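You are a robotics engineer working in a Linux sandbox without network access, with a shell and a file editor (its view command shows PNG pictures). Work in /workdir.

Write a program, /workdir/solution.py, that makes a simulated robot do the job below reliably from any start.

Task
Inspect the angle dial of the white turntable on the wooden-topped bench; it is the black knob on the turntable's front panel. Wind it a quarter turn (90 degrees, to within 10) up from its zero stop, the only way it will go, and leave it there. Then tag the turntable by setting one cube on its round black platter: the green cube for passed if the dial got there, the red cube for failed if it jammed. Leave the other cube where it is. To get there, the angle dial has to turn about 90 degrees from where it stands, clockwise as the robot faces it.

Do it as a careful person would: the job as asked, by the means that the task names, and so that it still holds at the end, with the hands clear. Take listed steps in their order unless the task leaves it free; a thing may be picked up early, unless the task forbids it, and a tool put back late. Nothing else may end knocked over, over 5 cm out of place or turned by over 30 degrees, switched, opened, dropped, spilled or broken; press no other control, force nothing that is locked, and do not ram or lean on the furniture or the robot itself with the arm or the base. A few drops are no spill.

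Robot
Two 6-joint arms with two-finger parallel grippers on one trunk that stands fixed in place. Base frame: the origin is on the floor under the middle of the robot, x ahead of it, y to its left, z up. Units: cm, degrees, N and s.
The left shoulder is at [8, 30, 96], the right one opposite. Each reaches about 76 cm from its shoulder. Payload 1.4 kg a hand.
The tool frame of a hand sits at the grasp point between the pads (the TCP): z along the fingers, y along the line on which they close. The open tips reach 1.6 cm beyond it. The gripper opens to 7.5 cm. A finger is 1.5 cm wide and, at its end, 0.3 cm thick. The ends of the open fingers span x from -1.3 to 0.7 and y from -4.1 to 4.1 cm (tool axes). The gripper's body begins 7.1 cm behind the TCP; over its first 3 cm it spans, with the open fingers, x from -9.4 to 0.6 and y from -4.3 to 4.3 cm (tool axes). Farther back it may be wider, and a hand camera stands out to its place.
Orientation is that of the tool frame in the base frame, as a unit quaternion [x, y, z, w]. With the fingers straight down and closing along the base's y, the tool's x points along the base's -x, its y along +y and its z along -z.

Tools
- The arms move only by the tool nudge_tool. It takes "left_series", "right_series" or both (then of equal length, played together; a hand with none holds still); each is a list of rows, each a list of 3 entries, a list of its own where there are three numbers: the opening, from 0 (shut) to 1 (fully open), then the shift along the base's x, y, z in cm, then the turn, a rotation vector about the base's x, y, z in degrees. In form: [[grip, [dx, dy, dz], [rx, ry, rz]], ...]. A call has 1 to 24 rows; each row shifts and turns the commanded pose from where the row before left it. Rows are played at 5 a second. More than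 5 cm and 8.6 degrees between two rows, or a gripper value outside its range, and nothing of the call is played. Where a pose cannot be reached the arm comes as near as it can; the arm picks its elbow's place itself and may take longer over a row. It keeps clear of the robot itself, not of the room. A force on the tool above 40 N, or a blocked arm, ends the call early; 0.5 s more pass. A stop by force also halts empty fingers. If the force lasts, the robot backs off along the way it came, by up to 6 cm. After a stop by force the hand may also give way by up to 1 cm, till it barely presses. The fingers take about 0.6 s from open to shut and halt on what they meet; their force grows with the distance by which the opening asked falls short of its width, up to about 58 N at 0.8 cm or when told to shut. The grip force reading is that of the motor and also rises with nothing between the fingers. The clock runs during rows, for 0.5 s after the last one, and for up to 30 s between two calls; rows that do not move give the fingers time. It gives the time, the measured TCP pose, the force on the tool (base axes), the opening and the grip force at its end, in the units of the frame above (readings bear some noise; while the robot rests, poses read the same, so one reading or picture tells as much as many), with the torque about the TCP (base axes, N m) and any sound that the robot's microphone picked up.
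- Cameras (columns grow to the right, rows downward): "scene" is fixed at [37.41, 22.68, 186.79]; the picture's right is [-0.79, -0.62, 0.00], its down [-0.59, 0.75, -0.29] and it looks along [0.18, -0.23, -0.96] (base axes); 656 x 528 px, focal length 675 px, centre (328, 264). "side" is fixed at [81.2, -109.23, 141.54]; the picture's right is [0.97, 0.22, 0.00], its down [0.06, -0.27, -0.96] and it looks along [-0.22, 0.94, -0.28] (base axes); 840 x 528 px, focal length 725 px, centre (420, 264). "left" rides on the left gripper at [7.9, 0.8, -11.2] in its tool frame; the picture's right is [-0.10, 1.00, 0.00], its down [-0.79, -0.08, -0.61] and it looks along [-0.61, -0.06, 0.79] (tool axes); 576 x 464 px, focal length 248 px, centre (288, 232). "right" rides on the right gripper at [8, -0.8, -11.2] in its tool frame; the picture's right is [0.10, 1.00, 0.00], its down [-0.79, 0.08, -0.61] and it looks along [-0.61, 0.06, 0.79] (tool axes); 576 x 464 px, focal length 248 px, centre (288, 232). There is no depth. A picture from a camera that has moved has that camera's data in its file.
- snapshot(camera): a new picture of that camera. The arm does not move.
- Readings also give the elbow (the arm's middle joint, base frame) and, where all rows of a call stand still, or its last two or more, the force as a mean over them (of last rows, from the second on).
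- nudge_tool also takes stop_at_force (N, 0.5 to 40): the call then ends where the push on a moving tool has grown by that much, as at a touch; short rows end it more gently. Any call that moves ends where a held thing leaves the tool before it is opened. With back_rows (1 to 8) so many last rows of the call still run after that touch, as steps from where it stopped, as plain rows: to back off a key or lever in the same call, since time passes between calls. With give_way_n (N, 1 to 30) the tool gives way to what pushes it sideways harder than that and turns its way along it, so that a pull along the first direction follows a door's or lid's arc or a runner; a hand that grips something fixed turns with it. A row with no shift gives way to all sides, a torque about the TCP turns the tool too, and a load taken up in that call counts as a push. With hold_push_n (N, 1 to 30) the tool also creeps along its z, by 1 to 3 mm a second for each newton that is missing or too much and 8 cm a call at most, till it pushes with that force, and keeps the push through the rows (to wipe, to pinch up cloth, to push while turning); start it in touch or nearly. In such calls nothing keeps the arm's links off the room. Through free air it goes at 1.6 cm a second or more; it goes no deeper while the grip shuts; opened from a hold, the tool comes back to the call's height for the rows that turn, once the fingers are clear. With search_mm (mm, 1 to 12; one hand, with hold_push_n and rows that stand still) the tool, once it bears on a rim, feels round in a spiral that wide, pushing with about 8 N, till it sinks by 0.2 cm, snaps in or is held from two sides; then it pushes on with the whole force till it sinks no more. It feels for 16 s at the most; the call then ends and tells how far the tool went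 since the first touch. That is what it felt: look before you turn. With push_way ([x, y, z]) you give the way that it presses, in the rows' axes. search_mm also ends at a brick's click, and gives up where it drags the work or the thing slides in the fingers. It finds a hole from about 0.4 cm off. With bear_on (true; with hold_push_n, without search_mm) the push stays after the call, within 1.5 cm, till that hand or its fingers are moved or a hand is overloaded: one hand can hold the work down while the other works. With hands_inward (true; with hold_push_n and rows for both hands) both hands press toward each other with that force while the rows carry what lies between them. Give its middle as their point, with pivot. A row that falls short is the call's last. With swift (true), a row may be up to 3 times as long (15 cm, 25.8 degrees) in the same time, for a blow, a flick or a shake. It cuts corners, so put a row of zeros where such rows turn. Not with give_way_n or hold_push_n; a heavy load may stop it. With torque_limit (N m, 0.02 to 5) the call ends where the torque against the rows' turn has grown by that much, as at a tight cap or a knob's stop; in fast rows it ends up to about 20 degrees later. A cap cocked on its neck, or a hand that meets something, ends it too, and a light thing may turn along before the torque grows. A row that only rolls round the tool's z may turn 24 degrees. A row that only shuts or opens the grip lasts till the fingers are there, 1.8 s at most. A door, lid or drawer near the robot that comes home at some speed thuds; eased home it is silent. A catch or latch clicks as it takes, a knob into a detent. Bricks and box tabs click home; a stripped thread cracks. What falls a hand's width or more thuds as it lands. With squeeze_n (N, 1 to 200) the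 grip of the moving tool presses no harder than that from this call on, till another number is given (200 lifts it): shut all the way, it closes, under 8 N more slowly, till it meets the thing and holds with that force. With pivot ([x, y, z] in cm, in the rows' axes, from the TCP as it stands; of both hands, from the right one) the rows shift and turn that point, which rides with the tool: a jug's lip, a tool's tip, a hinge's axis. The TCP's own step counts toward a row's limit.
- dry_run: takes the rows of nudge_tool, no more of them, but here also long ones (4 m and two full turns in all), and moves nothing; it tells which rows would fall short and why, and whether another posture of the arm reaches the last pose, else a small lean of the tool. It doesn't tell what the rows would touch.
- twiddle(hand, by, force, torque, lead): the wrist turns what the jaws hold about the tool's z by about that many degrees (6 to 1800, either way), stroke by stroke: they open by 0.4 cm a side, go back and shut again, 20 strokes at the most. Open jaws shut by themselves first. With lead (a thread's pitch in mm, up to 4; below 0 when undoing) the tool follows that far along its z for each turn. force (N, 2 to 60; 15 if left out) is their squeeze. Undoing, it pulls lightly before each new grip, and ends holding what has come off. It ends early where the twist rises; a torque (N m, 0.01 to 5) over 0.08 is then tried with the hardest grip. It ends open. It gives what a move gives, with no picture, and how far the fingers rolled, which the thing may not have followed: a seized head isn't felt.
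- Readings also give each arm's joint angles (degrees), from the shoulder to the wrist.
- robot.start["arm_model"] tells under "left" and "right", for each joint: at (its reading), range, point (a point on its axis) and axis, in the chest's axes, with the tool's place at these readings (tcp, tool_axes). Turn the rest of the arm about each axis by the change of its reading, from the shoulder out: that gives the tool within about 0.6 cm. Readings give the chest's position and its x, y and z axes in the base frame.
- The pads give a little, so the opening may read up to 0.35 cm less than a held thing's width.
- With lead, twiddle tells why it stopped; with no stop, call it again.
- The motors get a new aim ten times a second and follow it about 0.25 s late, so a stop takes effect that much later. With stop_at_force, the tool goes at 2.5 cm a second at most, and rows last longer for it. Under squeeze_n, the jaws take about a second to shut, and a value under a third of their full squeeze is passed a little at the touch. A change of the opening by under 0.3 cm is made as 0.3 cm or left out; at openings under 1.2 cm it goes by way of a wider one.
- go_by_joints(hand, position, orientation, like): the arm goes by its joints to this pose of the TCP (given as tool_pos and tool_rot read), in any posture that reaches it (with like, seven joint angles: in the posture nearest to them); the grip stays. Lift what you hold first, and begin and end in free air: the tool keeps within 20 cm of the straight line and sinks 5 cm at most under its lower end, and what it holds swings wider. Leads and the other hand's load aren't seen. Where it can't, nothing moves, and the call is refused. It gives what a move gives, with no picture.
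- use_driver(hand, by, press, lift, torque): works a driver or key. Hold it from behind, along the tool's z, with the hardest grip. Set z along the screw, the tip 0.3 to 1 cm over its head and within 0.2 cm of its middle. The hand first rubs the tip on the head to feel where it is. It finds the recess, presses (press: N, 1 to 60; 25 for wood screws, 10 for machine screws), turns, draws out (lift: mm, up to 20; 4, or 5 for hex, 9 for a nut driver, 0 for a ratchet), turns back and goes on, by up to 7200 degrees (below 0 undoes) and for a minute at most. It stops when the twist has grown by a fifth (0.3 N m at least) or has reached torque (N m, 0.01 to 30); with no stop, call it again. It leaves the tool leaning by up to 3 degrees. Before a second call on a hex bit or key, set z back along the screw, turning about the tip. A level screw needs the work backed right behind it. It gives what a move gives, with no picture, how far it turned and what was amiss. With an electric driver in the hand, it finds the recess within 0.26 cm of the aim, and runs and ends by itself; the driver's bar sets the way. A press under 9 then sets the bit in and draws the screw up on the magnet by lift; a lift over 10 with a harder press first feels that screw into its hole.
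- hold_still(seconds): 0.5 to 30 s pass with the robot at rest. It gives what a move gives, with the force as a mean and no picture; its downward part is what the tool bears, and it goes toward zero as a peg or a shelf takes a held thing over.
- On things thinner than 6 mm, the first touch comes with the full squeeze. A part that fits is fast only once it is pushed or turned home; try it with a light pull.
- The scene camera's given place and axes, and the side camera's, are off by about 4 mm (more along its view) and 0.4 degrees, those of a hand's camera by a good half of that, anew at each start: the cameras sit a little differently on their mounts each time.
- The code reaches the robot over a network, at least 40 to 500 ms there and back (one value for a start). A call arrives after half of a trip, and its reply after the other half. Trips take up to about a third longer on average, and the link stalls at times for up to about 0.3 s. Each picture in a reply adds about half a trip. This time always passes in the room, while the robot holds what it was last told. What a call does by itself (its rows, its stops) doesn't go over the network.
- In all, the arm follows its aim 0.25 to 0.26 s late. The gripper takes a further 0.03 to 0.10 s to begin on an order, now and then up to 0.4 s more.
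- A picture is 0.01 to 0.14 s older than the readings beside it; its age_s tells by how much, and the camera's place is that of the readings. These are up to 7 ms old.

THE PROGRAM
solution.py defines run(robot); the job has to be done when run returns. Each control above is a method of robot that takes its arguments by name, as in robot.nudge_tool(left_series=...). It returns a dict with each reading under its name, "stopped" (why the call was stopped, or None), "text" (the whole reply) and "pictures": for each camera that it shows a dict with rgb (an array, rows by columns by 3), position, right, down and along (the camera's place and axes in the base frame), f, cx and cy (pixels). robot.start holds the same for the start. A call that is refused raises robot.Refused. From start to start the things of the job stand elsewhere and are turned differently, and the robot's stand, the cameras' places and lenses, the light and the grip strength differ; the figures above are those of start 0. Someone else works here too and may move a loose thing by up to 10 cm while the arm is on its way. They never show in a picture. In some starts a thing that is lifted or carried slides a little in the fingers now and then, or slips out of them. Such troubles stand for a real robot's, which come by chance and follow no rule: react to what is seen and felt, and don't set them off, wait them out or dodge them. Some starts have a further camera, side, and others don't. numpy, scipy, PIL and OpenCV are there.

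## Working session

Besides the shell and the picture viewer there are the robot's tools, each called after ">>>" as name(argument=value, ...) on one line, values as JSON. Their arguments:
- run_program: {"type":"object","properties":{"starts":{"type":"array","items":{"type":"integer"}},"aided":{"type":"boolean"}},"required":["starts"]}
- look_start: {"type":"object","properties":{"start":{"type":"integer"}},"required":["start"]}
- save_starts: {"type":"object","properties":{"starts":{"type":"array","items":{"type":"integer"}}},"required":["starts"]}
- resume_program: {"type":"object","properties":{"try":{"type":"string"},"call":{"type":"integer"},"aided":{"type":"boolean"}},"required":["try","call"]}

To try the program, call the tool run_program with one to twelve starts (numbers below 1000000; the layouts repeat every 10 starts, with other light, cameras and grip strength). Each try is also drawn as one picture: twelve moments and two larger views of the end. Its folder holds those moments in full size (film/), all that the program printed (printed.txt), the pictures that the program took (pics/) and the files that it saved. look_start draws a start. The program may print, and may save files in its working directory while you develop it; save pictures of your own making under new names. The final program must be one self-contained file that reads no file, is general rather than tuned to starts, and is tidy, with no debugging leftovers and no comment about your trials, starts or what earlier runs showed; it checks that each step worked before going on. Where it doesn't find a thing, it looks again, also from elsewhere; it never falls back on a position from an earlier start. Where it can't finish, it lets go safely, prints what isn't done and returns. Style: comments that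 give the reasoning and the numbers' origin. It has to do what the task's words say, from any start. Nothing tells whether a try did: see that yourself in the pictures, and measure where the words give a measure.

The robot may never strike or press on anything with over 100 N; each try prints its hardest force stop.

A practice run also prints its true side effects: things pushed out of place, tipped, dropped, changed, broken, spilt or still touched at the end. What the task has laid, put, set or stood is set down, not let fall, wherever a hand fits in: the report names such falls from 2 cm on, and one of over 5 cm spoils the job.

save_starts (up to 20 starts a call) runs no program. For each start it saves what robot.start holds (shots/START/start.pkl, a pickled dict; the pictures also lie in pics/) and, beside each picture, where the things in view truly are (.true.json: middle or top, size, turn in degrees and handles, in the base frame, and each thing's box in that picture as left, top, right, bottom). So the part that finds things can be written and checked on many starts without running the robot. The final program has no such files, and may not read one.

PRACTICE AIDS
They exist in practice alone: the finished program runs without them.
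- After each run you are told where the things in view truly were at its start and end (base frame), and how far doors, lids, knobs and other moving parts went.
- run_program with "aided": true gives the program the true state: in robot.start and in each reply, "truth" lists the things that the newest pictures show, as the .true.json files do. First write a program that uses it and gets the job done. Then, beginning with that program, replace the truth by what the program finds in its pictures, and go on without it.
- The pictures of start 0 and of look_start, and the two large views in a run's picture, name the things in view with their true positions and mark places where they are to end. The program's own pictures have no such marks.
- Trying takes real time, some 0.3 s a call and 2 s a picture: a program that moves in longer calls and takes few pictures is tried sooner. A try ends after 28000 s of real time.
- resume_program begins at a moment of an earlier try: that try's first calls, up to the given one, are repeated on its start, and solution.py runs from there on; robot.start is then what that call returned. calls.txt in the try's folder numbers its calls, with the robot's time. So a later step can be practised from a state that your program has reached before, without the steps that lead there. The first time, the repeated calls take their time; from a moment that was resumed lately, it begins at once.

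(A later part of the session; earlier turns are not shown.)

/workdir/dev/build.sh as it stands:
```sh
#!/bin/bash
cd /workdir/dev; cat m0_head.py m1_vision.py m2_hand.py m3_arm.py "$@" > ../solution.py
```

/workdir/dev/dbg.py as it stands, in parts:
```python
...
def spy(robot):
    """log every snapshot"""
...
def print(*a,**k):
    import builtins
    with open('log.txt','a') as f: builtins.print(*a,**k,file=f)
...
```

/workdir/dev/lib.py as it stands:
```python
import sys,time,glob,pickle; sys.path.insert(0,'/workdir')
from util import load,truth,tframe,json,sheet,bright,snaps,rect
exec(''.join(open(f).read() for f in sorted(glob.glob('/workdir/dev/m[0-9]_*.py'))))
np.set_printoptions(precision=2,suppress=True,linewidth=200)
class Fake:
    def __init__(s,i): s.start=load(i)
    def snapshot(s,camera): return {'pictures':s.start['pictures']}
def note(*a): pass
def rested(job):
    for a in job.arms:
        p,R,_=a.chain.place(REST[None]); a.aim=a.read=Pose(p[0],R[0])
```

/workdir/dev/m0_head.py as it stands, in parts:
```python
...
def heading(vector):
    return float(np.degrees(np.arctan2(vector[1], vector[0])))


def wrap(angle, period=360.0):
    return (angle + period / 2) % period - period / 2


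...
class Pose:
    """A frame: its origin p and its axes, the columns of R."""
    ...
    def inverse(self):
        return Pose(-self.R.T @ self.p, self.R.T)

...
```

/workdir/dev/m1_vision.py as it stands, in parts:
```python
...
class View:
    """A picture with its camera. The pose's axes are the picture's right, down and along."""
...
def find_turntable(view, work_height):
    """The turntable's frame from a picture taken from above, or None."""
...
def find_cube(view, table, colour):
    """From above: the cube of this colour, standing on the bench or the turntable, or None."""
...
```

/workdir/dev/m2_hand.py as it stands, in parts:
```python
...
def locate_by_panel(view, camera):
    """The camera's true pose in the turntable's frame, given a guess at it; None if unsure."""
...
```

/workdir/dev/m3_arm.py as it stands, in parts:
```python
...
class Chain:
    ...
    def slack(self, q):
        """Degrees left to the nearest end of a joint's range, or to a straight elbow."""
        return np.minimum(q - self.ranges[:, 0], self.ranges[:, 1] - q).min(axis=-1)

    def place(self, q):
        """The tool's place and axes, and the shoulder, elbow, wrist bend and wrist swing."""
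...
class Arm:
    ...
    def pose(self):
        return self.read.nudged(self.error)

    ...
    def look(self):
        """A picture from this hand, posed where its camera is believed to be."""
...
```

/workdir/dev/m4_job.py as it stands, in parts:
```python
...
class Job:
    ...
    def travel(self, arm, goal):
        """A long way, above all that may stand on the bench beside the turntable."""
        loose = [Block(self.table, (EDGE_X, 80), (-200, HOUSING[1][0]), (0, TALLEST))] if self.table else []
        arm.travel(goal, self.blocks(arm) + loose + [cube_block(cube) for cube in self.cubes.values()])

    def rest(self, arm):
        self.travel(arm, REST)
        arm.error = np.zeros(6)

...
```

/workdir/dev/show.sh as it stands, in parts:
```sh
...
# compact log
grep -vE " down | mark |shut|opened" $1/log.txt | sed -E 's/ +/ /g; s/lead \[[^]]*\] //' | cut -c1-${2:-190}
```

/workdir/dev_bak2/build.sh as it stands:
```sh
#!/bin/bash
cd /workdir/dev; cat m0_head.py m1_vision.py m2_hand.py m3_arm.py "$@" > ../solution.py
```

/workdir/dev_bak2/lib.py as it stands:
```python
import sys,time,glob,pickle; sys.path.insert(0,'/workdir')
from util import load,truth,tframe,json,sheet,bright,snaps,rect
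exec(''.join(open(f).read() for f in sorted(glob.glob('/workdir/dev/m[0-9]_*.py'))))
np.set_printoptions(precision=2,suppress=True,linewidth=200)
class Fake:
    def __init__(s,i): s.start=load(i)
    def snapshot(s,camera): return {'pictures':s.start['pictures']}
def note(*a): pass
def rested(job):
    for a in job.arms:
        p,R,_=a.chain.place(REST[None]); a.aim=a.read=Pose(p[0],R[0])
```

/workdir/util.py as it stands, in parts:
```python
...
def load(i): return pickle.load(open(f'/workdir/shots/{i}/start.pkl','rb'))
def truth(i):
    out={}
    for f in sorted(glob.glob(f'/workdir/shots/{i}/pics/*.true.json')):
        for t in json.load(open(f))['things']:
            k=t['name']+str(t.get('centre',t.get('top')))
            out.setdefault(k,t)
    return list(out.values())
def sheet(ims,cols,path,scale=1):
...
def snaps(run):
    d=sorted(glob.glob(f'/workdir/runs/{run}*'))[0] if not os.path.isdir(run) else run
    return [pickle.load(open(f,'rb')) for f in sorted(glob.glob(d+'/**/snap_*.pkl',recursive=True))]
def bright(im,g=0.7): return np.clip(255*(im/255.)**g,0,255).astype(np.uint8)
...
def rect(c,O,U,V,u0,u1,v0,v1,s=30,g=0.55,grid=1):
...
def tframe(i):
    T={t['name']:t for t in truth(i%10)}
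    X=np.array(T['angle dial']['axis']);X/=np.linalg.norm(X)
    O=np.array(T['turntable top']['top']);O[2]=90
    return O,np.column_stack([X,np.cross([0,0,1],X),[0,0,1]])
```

```bash
cd /workdir && for s in 89 101; do grep -E "settle|gripped|shut" runs/017_start$s/log.txt | sed -E 's/ +/ /g' | cut -c1-130; echo; done
```

```text
 settle [-0.14 -0.13 0. -0.91 0.13 -0.36] lead [-0.08 0.15 -0.61 -0.25 0.59 -0.19] [-0.3 -0.9 2.5]
 settle [-0.02 0.01 0.14 -0.08 -0.22 0.15] lead [-0.1 0.16 -0.46 -0.33 0.37 -0.04] [ 0.6 -0.4 1. ]
 settled [-0.02 0.01 0.14 -0.08 -0.22 0.15] lead [-0.1 0.16 -0.46 -0.33 0.37 -0.04] [ 0.6 -0.4 1. ]
 settle [ 0.29 -0.1 0.23 0.12 -0.64 0.11] lead [ 0.22 0.04 -0.15 -0.27 0.12 -0.08] [-5. 1.5 1.4]
 settle [ 0.11 -0.01 0.16 0.22 -0.47 0.15] lead [ 0.33 0.03 0.01 -0.05 -0.35 0.07] [-4.5 0.4 0.4]
 settle [-0.05 0.06 -0.09 0.31 -0.06 0.13] lead [ 0.28 0.08 -0.08 0.26 -0.41 0.2 ] [-2.9 0.8 1.8]
 settled [-0.05 0.06 -0.09 0.31 -0.06 0.13] lead [ 0.28 0.08 -0.08 0.26 -0.41 0.2 ] [-2.9 0.8 1.8]
 20.3 l shut p [59.03 12.92 92.73] err [ 0.11 -0.67 -1.29 -0.34 1.27 -0.82] lead [ 0.17 0.08 -0.13 0.17 -0.1 0.08] F [-3.3 0.8 -0.
 settle [ 0.24 -0.15 -0.81 0.15 0.16 0. ] lead [ 0.02 0.05 -0.48 -0.59 0.25 0.07] [-1.5 -0.1 2.4]
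 settle [ 0. -0.08 -0.01 0.05 0.24 -0.08] lead [ 0.02 -0.03 -0.5 -0.55 0.49 -0.01] [-1.3 0.6 1.7]
 settled [ 0. -0.08 -0.01 0.05 0.24 -0.08] lead [ 0.02 -0.03 -0.5 -0.55 0.49 -0.01] [-1.3 0.6 1.7]
 settle [ 0.17 -0.03 0.12 0.3 -0.25 0.14] lead [ 0.32 -0.02 -0.3 -0.4 0.5 0.03] [-8.3 2.5 0.9]
 settle [-0.07 -0.03 -0.06 0.47 -0.1 0.08] lead [ 0.25 -0.05 -0.36 0.06 0.41 0.11] [-4.9 0.8 0.4]
 settled [-0.07 -0.03 -0.06 0.47 -0.1 0.08] lead [ 0.25 -0.05 -0.36 0.06 0.41 0.11] [-4.9 0.8 0.4]
 42.6 l shut p [58.99 13.04 92.64] err [ 0.17 -0.61 -1.29 -0.41 1.14 -0.67] lead [ 0.2 -0.08 -0.35 -0.03 0.24 0.08] F [-2.9 1. 0.4
 settle [-0.04 -0.03 -0.05 0.34 -0.1 -0.23] lead [ 0.3 -0.02 -0.16 0.09 -0.21 0.13] [-5.9 -2.8 1.1]
 settled [-0.04 -0.03 -0.05 0.34 -0.1 -0.23] lead [ 0.3 -0.02 -0.16 0.09 -0.21 0.13] [-5.9 -2.8 1.1]
 74.2 r gripped p [ 63.49 -17.82 92.97] err [-0.23 -0.33 -0.47 1.24 -1.23 -3.07] lead [ 0.18 -0.05 -0.26 -0.04 -0.02 0.15] F [-5.3

 settle [ 0.36 0.53 0.21 0.43 -0.29 0.63] lead [ 0.25 -0.03 -0. -0.23 0. -0.01] [-4. -1.1 1.9]
 settle [ 0.04 0.03 -0.1 0.28 -0.23 -0.04] lead [ 0.29 -0. -0.1 0.05 -0.23 -0.05] [-5.3 -4. -0.2]
 settled [ 0.04 0.03 -0.1 0.28 -0.23 -0.04] lead [ 0.29 -0. -0.1 0.05 -0.23 -0.05] [-5.3 -4. -0.2]
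 settle [-0.08 -0.16 -0.02 0.18 0.25 0.43] lead [ 0.31 0.02 -0.13 0.4 0.1 0.27] [-4.9 -1. 0.7]
 settle [-0.16 -0.12 0.1 -0.27 0.06 0.1 ] lead [ 0.16 -0.09 -0.04 0.13 0.16 0.36] [-1.9 0. 0.2]
 settle [-0.16 -0.12 0.09 -0.04 -0.27 -0.19] lead [-0. -0.21 0.05 0.09 -0.11 0.17] [ 0.3 1. -0.1]
 settled [-0.18 0.04 0.07 0.01 -0.07 0.02] lead [-0.18 -0.17 0.11 0.1 -0.18 0.2 ] [ 2.3 2.5 -0.5]
 22.6 r shut p [ 48.31 -35.96 93.57] err [ 0.77 -0.42 -0.19 0.35 0.46 0.16] lead [-0.09 -0.03 0.08 0.31 -0.11 0.14] F [1.3 0.8 0.9
 settle [ 0.02 0.21 0.02 0.62 -0.1 0.35] lead [ 0.41 0.21 -0.02 -0.31 0.21 0.13] [-1.7 -1.1 -0.3]
 settle [-0.05 0.09 -0.03 0.55 -0.01 -0.05] lead [ 0.35 0.3 -0.05 0.24 0.2 0.08] [ 0.5 -0.3 0.3]
 settled [-0.05 0.09 -0.03 0.55 -0.01 -0.05] lead [ 0.35 0.3 -0.05 0.24 0.2 0.08] [ 0.5 -0.3 0.3]
 settle [ 0.03 -0.47 -0.19 -0.08 -0.37 0.15] lead [ 0.44 0.01 -0.19 0.39 -0. 0.21] [-4.1 -0.3 -0.5]
 settle [-0.49 -0.05 -0.45 -0.26 1.07 -0.21] lead [-0.05 -0.03 -0.64 0.13 1.06 0.01] [1. 1.3 1.1]
 settle [-0.12 -0.04 0.08 -0.12 0.08 -0.1 ] lead [-0.17 -0.07 -0.56 0.01 1.15 -0.09] [0.6 0.8 1.4]
 settled [ 0.02 -0.03 0.22 0.01 -0.16 -0.21] lead [-0.15 -0.1 -0.33 0.02 0.98 -0.29] [1.9 2.1 0.7]
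 46.0 r shut p [ 48.01 -35.82 93.22] err [ 0.75 -0.4 -0.16 0.12 0.2 0.14] lead [ 0.04 -0.04 -0.16 0.11 0.2 -0.32] F [ 0. -0.9 -0.1
 settle [-0.19 0.05 -0.16 -0.66 -0.55 0.66] lead [ 0.01 0.2 -0.6 0.41 0.44 0.59] [0.7 0.8 2.2]
 settle [ 0.14 -0.14 0.68 -0.66 -0.76 -0.05] lead [ 0.15 0.06 0.08 -0.23 -0.34 0.59] [ 2.7 -1.9 -0.4]
 settle [ 0.1 -0.1 0.49 -0.55 -0.32 -0.31] lead [ 0.24 -0.04 0.56 -0.77 -0.7 0.31] [-0.2 1.2 -2.5]
 settled [-0.03 -0.03 -0.09 0.11 0.34 -0.29] lead [ 0.21 -0.07 0.47 -0.67 -0.39 -0.01] [ 2.9 -3.5 -1.8]
 82.3 r gripped p [ 32.18 -61.73 93.97] err [ 0.99 0.47 -0.37 4.04 -0.3 -1.37] lead [ 0.21 -0.05 0.44 -0.67 -0.39 -0.01] F [ 2.4 -
```

```bash
cd /workdir && python3 - <<'E'
exec(open('/workdir/dev/lib.py').read())
job=Job(Fake(0)); a=job.arms[1]
print(a.chain.ranges, a.chain.straight, a.chain.links, a.chain.tool)
for q in ([0,-25,118,70,0,0],[0,-15,75,85,0,0],[0,-10,65,90,0,0],[0,0,65,85,0,0],[0,-5,55,95,0,0],[0,5,50,95,0,0],[0,10,55,90,0,0]):
    p,R,k=a.chain.place(np.array([q],float)); cam=Pose(p[0],R[0])@a.mount
    print(q,p[0],'pitch',np.degrees(np.arcsin(-R[0][2,2])).round(),'cam',cam.p,'slack',a.chain.slack(np.array(q,float)),'wrist',k[2][0])
# side camera
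for i in range(0,30):
    s=load(i)
    if 'side' not in s['pictures']: continue
    O,R=tframe(i)
    T=find_turntable(View(s['pictures']['side']),96.)
    print(i, None if T is None else (T.p-O, wrap(heading(T.R[:,0])-heading(R[:,0]))))
E
```

```text
[[-148.    173.  ]
 [ -88.    118.  ]
 [  13.76  175.  ]
 [ -88.     88.  ]
 [ -88.     88.  ]
 [-118.    118.  ]] 13.762013930352154 [26.39 25.23  7.4 ] [ 4.39  0.01 16.63]
[0, -25, 118, 70, 0, 0] [ 24.46 -29.99 100.39] pitch 73.0 cam [ 13.53 -30.86 108.66] slack 18.0 wrist [ 21.63 -30.   124.64]
[0, -15, 75, 85, 0, 0] [ 29.57 -29.99 116.76] pitch 55.0 cam [ 16.62 -30.86 121.25] slack 3.0 wrist [ 19.39 -30.   138.96]
[0, -10, 65, 90, 0, 0] [ 30.23 -29.99 118.78] pitch 55.0 cam [ 17.28 -30.86 123.27] slack -2.0 wrist [ 20.05 -30.   140.98]
[0, 0, 65, 85, 0, 0] [ 35.88 -29.99 115.2 ] pitch 60.0 cam [ 23.37 -30.86 120.81] slack 3.0 wrist [ 27.68 -30.   138.2 ]
[0, -5, 55, 95, 0, 0] [ 30.8  -29.99 120.46] pitch 55.0 cam [ 17.84 -30.86 124.95] slack -7.0 wrist [ 20.62 -30.   142.66]
[0, 5, 50, 95, 0, 0] [ 35.14 -29.99 118.28] pitch 60.0 cam [ 22.63 -30.86 123.88] slack -7.0 wrist [ 26.93 -30.   141.28]
[0, 10, 55, 90, 0, 0] [ 38.43 -29.99 114.17] pitch 65.0 cam [ 26.45 -30.86 120.85] slack -2.0 wrist [ 32.26 -30.   137.8 ]
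0 (array([-0.27, -0.4 ,  0.76]), 0.125)
1 (array([-0.44, -0.66,  0.42]), 0.125)
2 (array([ 0.17, -0.53,  0.4 ]), -0.12499999999997158)
3 (array([-0.26,  0.6 , -0.04]), 91.625)
4 (array([-0.16, -0.13,  0.08]), -0.3750000000000284)
5 (array([ 0.04, -0.15,  0.09]), 0.375)
6 (array([-0.  , -0.12,  0.09]), -90.37500000000003)
7 (array([-0.04,  0.19,  0.05]), -0.12499999999997158)
8 (array([-0.02,  0.44, -0.39]), -0.12499999999997158)
9 (array([-0.04,  0.15,  0.05]), 1.875)
10 (array([0.51, 0.62, 0.01]), -0.3750000000000284)
11 (array([0.44, 0.75, 0.59]), -0.12500000000002842)
12 (array([ 1.18,  2.36, -0.72]), 49.375)
13 (array([ 0.52,  0.45, -0.26]), 0.125)
14 (array([-0.22,  0.26, -0.23]), 0.375)
15 (array([ 0.63,  0.35, -0.48]), -1.1250000000000284)
16 (array([0.2 , 0.  , 0.37]), -0.3750000000000284)
17 (array([ 0.01,  0.91, -0.32]), 0.375)
18 (array([ 0.22,  0.64, -0.24]), 0.625)
19 (array([-0.14,  0.67,  0.05]), 0.125)
20 (array([-0.15,  0.08,  0.27]), -0.12499999999997158)
21 (array([-0.27, -0.25, -0.28]), -0.12500000000002842)
22 (array([ 0.08, -0.17, -0.01]), -0.12499999999997158)
23 (array([0.18, 0.21, 0.42]), -0.3750000000000284)
24 (array([ 0.08, -0.22, -0.05]), 0.125)
25 (array([ 1.69, -0.21, -0.39]), 44.125)
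26 (array([-0.04,  0.16, -0.16]), -90.12500000000003)
27 (array([ 0.68, -0.05,  0.01]), 0.125)
28 (array([-0.14,  0.2 ,  0.49]), 0.125)
29 (array([-0.43,  0.36, -0.31]), -0.8749999999999716)
```

```bash
cd /workdir && cat > dev/e8.py <<'E'

def run(robot):
    job=Job(spy(robot))
    for arm in job.arms: job.rest(arm)
    for arm in job.arms:
        for swing in (0,-30,30):
            job.travel(arm,np.array([swing,-5,72,78,0,0.]))
            v=arm.look()
            T=find_turntable(v,96.)
            print(arm.side,swing,arm.pose.p,None if T is None else (T.p,heading(T.R[:,0])))
            if T:
                c=locate_by_panel(v,T.inverse()@v.pose)
                if c:
                    T=v.pose@c.inverse(); print('   panel',T.p,Rotation.from_matrix(T.R).as_rotvec(degrees=True))
        job.rest(arm)
E
dev/build.sh m4_job.py m5_cube.py dbg.py e8.py
```

```text
(no output)
```

>>> run_program(starts=[100,101,107], aided=true)

```text
start 100: the program ran to its end; ended at 31 s after 16 calls; force stops 0; side effects: none; picture: runs/018_start100/film.png
truly, at the start (base frame, cm): angle dial middle [60.0, 13.8, 93.1], turned to -0.0 degrees (shut 0.0, open 120.0); cube middle [62.0, -11.1, 92.5], turned 20.0 degrees; turntable top top [74.8, 6.0, 98.3], turned -180.0 degrees; cube middle [58.8, -26.0, 92.5], turned -180.0 degrees; battery pack middle [59.6, -36.0, 94.0], turned -87.0 degrees; turntable start button middle [61.3, -2.7, 93.8], slid to -0.0 (shut 0.0, open 0.2); battery charger middle [77.8, -30.0, 92.1], turned -90.0 degrees; kitchen scale middle [72.8, -57.0, 90.9], turned -88.0 degrees; turntable platter middle [74.8, 6.0, 97.8], turned to 0.0 degrees (shut 0.0, open 360.0)
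truly, at the end (base frame, cm): angle dial middle [60.0, 13.8, 93.1], turned to -0.0 degrees (shut 0.0, open 120.0); cube middle [62.0, -11.1, 92.5], turned 20.0 degrees; turntable top top [74.8, 6.0, 98.3], turned -180.0 degrees; cube middle [58.8, -26.0, 92.5], turned -180.0 degrees; battery pack middle [59.6, -36.0, 94.0], turned -87.0 degrees
truly, parts that move: angle dial turns from 0 (shut) to 120 (open) degrees: -0 at the start, -0 to -0 on the way, -0 at the end; turntable start button slides from 0 (shut) to 2 (open) mm: -0 at the start, -0 to -0 on the way, -0 at the end; turntable platter turns from 0 (shut) to 360 (open) degrees: 0 at the start, 0 to 0 on the way, 0 at the end; force gauge switch turns from -18 (shut) to 18 (open) degrees: -18 at the start, -18 to -18 on the way, -18 at the end; force probe slides from 0 (shut) to 100 (open) mm: -0 at the start, -0 to -0 on the way, -0 at the end; zero button slides from 0 (shut) to 2 (open) mm: -0 at the start, -0 to -0 on the way, -0 at the end; kitchen scale tare button slides from 0 (shut) to 2 (open) mm: -0 at the start, -0 to -0 on the way, -0 at the end

start 101: the program ran to its end; ended at 29 s after 16 calls; force stops 0; side effects: none; picture: runs/018_start101/film.png
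truly, at the start (base frame, cm): angle dial middle [48.6, -36.2, 93.1], turned to -0.0 degrees (shut 0.0, open 120.0); cube middle [32.1, -62.2, 92.5], turned 111.0 degrees; turntable top top [53.6, -52.2, 98.3], turned 135.0 degrees; cube middle [19.7, -68.0, 92.5], turned 135.0 degrees; turntable start button middle [37.9, -48.8, 93.8], slid to -0.0 (shut 0.0, open 0.2); battery pack middle [13.2, -75.6, 94.0], turned -132.0 degrees; battery charger middle [30.3, -79.8, 92.1], turned -135.0 degrees; turntable platter middle [53.6, -52.2, 97.8], turned to 0.0 degrees (shut 0.0, open 360.0); left instrument bench drawer middle [47.6, -57.6, 77.7], slid to 0.0 (shut 0.0, open 41.5); kitchen scale middle [7.6, -95.3, 90.9], turned -133.0 degrees; battery charger cord middle [40.8, -89.9, 90.9]
truly, at the end (base frame, cm): angle dial middle [48.6, -36.2, 93.1], turned to -0.0 degrees (shut 0.0, open 120.0); cube middle [32.1, -62.2, 92.5], turned 111.0 degrees; turntable top top [53.6, -52.2, 98.3], turned 135.0 degrees; turntable start button middle [37.9, -48.8, 93.8], slid to -0.0 (shut 0.0, open 0.2); turntable platter middle [53.6, -52.2, 97.8], turned to 0.0 degrees (shut 0.0, open 360.0); cube middle [19.7, -68.0, 92.5], turned 135.0 degrees; left instrument bench drawer middle [47.6, -57.6, 77.7], slid to 0.0 (shut 0.0, open 41.5)
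truly, parts that move: angle dial turns from 0 (shut) to 120 (open) degrees: -0 at the start, -0 to -0 on the way, -0 at the end; turntable start button slides from 0 (shut) to 2 (open) mm: -0 at the start, -0 to -0 on the way, -0 at the end; turntable platter turns from 0 (shut) to 360 (open) degrees: 0 at the start, 0 to 0 on the way, 0 at the end; left instrument bench drawer slides from 0 (shut) to 415 (open) mm: 0 at the start, 0 to 0 on the way, 0 at the end; zero button slides from 0 (shut) to 2 (open) mm: -0 at the start, -0 to -0 on the way, -0 at the end; force gauge switch turns from -18 (shut) to 18 (open) degrees: -18 at the start, -18 to -18 on the way, -18 at the end; press lever turns from 0 (shut) to 90 (open) degrees: -0 at the start, -0 to -0 on the way, -0 at the end; force probe slides from 0 (shut) to 100 (open) mm: -0 at the start, -0 to -0 on the way, -0 at the end

start 107: the program ran to its end; ended at 35 s after 16 calls; force stops 0; side effects: none; picture: runs/018_start107/film.png
truly, at the start (base frame, cm): angle dial middle [50.0, 13.8, 93.1], turned to -0.0 degrees (shut 0.0, open 120.0); cube middle [52.6, -16.3, 92.5], turned -102.0 degrees; turntable top top [64.8, 6.0, 98.3], turned -180.0 degrees; cube middle [48.2, -26.0, 92.5], turned -180.0 degrees; battery pack middle [49.0, -36.0, 94.0], turned -87.0 degrees; turntable start button middle [51.3, -2.7, 93.8], slid to -0.0 (shut 0.0, open 0.2); turntable platter middle [64.8, 6.0, 97.8], turned to 0.0 degrees (shut 0.0, open 360.0); battery charger middle [67.8, -30.0, 92.1], turned -90.0 degrees; force probe middle [69.2, 40.0, 113.0], slid to -0.0 (shut 0.0, open 10.0); zero button middle [63.8, 37.9, 119.9], slid to -0.0 (shut 0.0, open 0.2); force gauge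 switch middle [62.8, 42.2, 119.6], turned to -18.0 degrees (shut -18.0, open 18.0); left instrument bench drawer middle [64.4, -2.1, 77.7], slid to 0.0 (shut 0.0, open 41.5); kitchen scale middle [62.8, -57.0, 90.9], turned -88.0 degrees
truly, at the end (base frame, cm): angle dial middle [50.0, 13.8, 93.1], turned to -0.0 degrees (shut 0.0, open 120.0); cube middle [52.6, -16.3, 92.5], turned -102.0 degrees; turntable top top [64.8, 6.0, 98.3], turned -180.0 degrees; cube middle [48.2, -26.0, 92.5], turned -180.0 degrees; battery pack middle [49.0, -36.0, 94.0], turned -87.0 degrees; turntable start button middle [51.3, -2.7, 93.8], slid to -0.0 (shut 0.0, open 0.2); battery charger middle [67.8, -30.0, 92.1], turned -90.0 degrees; zero button middle [63.8, 37.9, 119.9], slid to -0.0 (shut 0.0, open 0.2); force gauge switch middle [62.8, 42.2, 119.6], turned to -18.0 degrees (shut -18.0, open 18.0)
truly, parts that move: angle dial turns from 0 (shut) to 120 (open) degrees: -0 at the start, -0 to -0 on the way, -0 at the end; turntable start button slides from 0 (shut) to 2 (open) mm: -0 at the start, -0 to -0 on the way, -0 at the end; turntable platter turns from 0 (shut) to 360 (open) degrees: 0 at the start, 0 to 0 on the way, 0 at the end; force probe slides from 0 (shut) to 100 (open) mm: -0 at the start, -0 to -0 on the way, -0 at the end; zero button slides from 0 (shut) to 2 (open) mm: -0 at the start, -0 to -0 on the way, -0 at the end; force gauge switch turns from -18 (shut) to 18 (open) degrees: -18 at the start, -18 to -18 on the way, -18 at the end; left instrument bench drawer slides from 0 (shut) to 415 (open) mm: 0 at the start, 0 to 0 on the way, 0 at the end; press lever turns from 0 (shut) to 90 (open) degrees: -0 at the start, -0 to -0 on the way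, -0 at the end
```

```bash
cd /workdir && cat runs/018_start*/log.txt | sed -E 's/ +/ /g'; python3 -c "
from util import *
H=[s for r in ('100','101') for s in snaps('runs/018_start'+r)]
sheet([bright(s['rgb'])[::-1,::-1] for s in H[:6]+H[9:12]],3,'v/a.png')
"
```

```text
left 0 [ 36.02 29.95 115.16] (array([76.72, 4.89, 87.47]), -1.3750000000000047)
 panel [75.07 5.22 87.64] [-0.38 1.89 -1.56]
left -30 [ 32.05 15. 115.2 ] (array([77.16, 5.11, 87.47]), -1.1250000000000204)
 panel [75.16 5.49 87.88] [-0.06 1.82 -1.82]
left 30 [ 32.05 44.89 115.21] None
right 0 [ 36.13 -30.06 115.17] (array([75.2 , 8.19, 89.93]), -0.3750000000000162)
 panel [74.58 7.84 90.21] [ 1.21 -0.19 1.25]
right -30 [ 32.26 -44.83 115.23] None
right 30 [ 32.12 -15.18 115.2 ] (array([76.32, 8.43, 88.78]), 0.625)
 panel [74.69 7.85 89.26] [1.34 0.96 1.37]
left 0 [ 36.06 29.98 115.28] None
left -30 [ 32.22 15.06 115.25] None
left 30 [ 31.91 44.86 114.96] None
right 0 [ 35.96 -29.87 115.2 ] (array([ 54.83, -52.38, 92.17]), -42.87500000000002)
right -30 [ 31.98 -44.97 115.16] None
right 30 [ 32.13 -14.96 115.24] None
left 0 [ 36.03 29.95 115.09] None
left -30 [ 32.2 15.03 115.17] (array([65.35, 3.31, 90.64]), -5.624999999999995)
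 panel [65.51 3.48 90.77] [ 1.15 -2.2 -5.15]
left 30 [ 31.99 44.78 115.16] None
right 0 [ 35.94 -29.86 114.98] (array([63.87, 8.07, 91.08]), 34.125)
right -30 [ 32.12 -44.98 115.2 ] None
right 30 [ 32.17 -14.87 115.22] (array([64.36, 9.28, 91.63]), 3.6250000000000004)
 panel [64.85 9.69 91.48] [ 1.67 -1.92 3.74]
```

View /workdir/v/a.png

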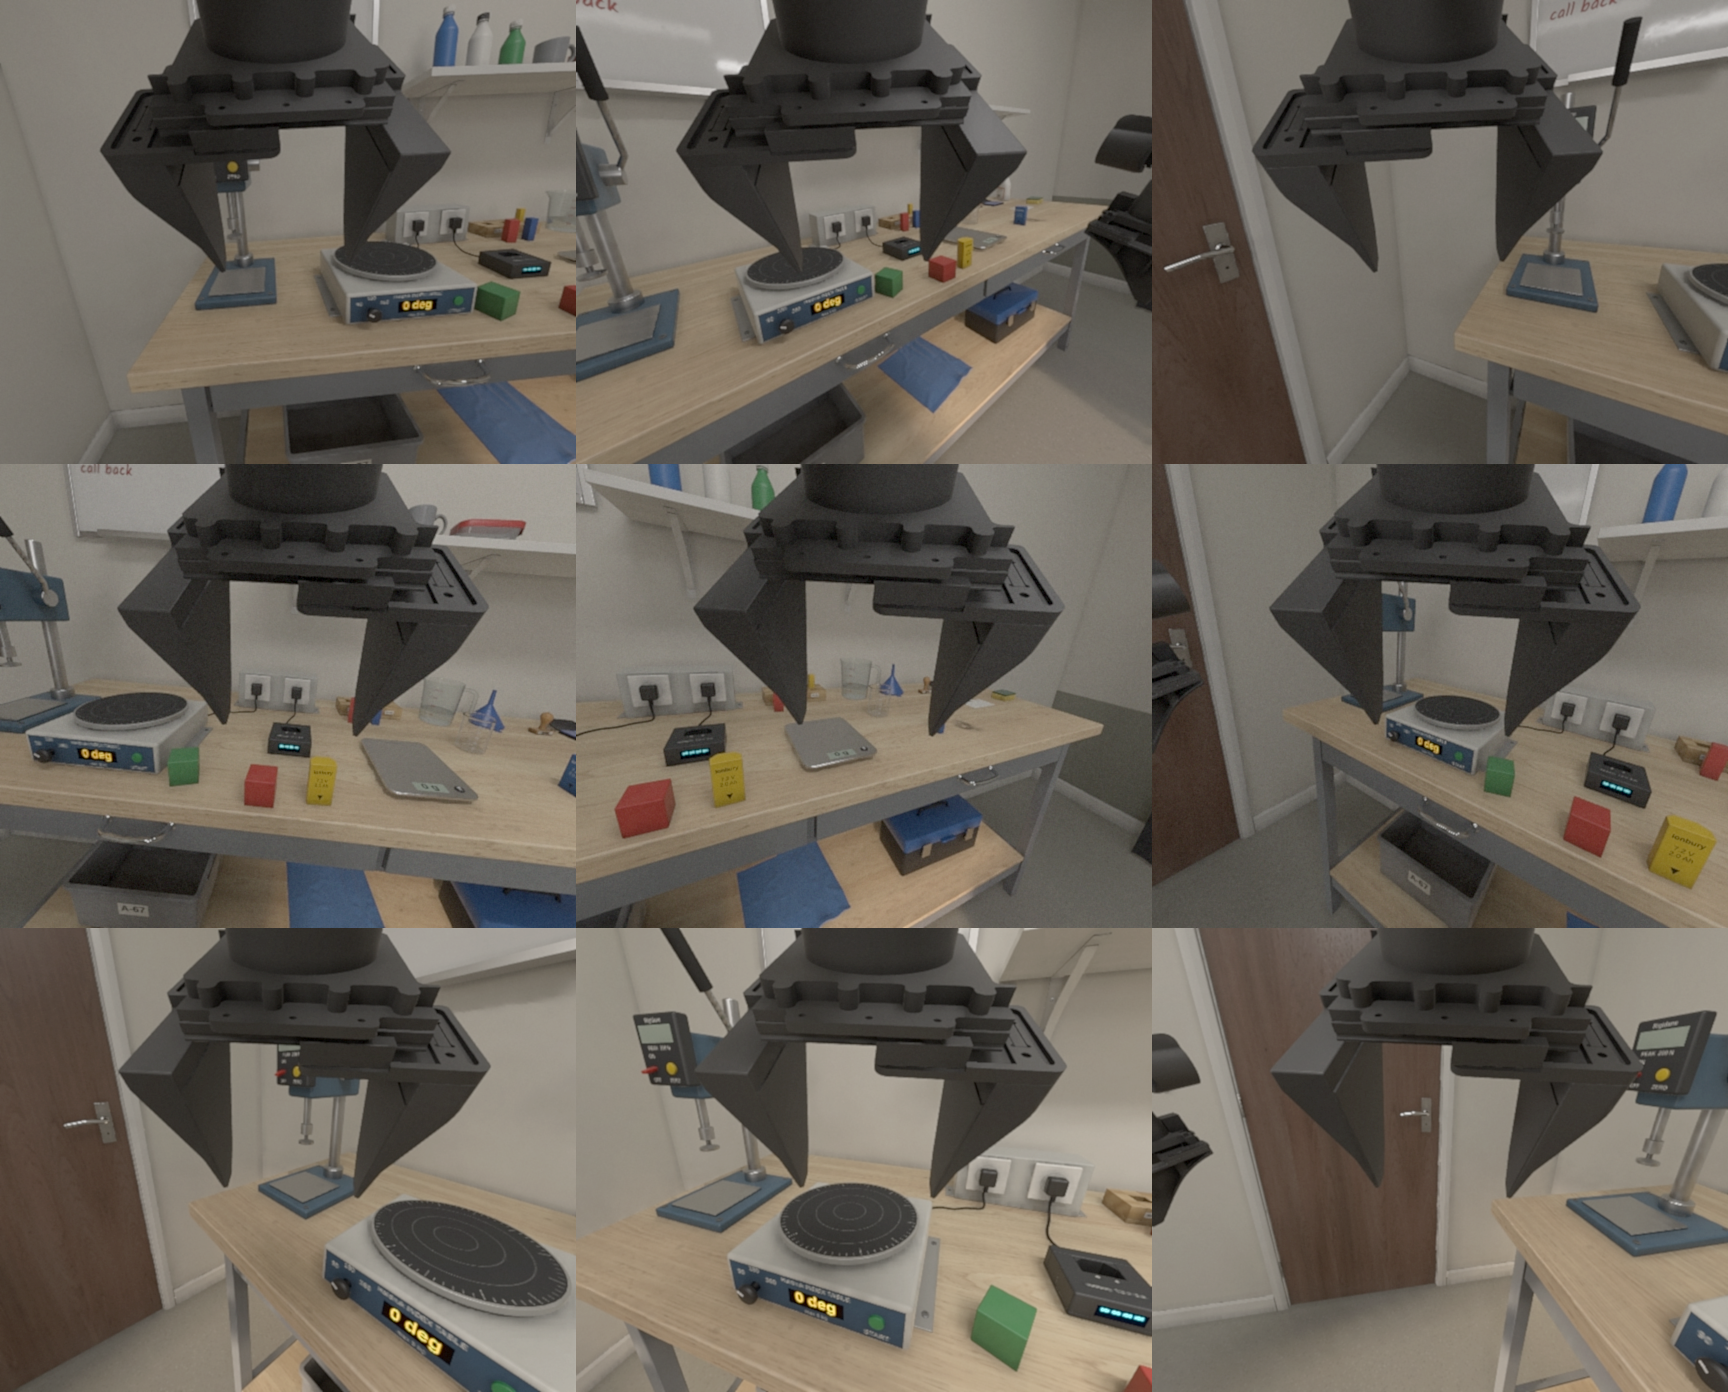

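```bash
cd /workdir && python3 - <<'E'
from util import *
ims=[]
for i in (2,12,22):
    s=load(i); O,R=tframe(i); c=s['pictures']['scene']
    ims.append(rect(c,O+[0,0,0.2],-R[:,1],-R[:,0],8,26,-14,16,s=30))
sheet(ims,3,'v/a.png')
E
cat > /tmp/t.py <<'E'
exec(open('/workdir/dev/lib.py').read().replace("exec(''.join(open(f).read() for f in sorted(glob.glob('/workdir/dev/m[0-9]_*.py'))))","exec(''.join(open(f).read() for f in sorted(glob.glob('/workdir/dev/m[0-9]_*.py'))).replace('np.arange(9.0, 13.1, 0.5)','np.arange(8.5, 15.1, 0.5)'))"))
for r in (100,101,107):
    O,R=tframe(r); T0=Pose(O,R)
    print([(t['centre'],t['yaw']) for t in truth(r%10) if t['name']=='cube'])
    for s in snaps(f'runs/018_start{r}'):
        v=View(s); T=find_turntable(v,96.)
        c=T and locate_by_panel(v,T.inverse()@v.pose)
        cs=[find_cube(v,T0,k) for k in ('green','red')]
        print(r,s['cam'],None if T is None else (T.p-O,round(wrap(heading(T.R[:,0])-heading(R[:,0])))),bool(c),[k and (k.p,round(heading(k.R[:,0]))) for k in cs])
E
python3 /tmp/t.py | sed -E 's/ +/ /g; s/array//g'
```

```text
[([62.0, -11.1, 92.5], 20.0), ([58.8, -26.0, 92.5], -180.0)]
100 left (([ 2.35, -1.05, -2.9 ]), -1) True [(([59.33, -8.59, 92.5 ]), 23), None]
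100 left (([ 2.66, -0.97, -2.75]), -1) True [(([59.63, -9.32, 92.5 ]), 21), (([ 56.41, -23.29, 92.5 ]), 2)]
100 left None False [None, None]
100 right (([ 0.31, 2.15, -0.23]), 0) True [(([61.6 , -9.93, 92.5 ]), 21), (([ 58.33, -24.96, 92.5 ]), 1)]
100 right None False [None, None]
100 right (([ 1.47, 2.53, -1.5 ]), 1) False [(([ 60.59, -10.23, 92.5 ]), 20), (([ 57.41, -24.8 , 92.5 ]), 1)]
[([32.1, -62.2, 92.5], 111.0), ([19.7, -68.0, 92.5], 135.0)]
101 left None False [None, None]
101 left None False [None, None]
101 left None False [None, None]
101 right (([ 0.46, -0.22, 2.47]), 3) False [None, None]
101 right None False [None, None]
101 right None False [None, None]
[([52.6, -16.3, 92.5], -102.0), ([48.2, -26.0, 92.5], -180.0)]
107 left None False [None, None]
107 left (([ 0.7 , -2.64, 0.72]), -6) True [(([ 51.19, -17.56, 92.5 ]), -18), (([ 45.6 , -26.15, 92.5 ]), -6)]
107 left None False [None, None]
107 right (([-0.3 , 2.23, 0.79]), 34) False [(([ 54.19, -14.7 , 92.5 ]), -9), (([ 50.13, -24.9 , 92.5 ]), 4)]
107 right None False [None, None]
107 right (([-0.04, 3.81, 1.27]), 4) False [(([ 54.59, -13.18, 92.5 ]), -9), None]
```

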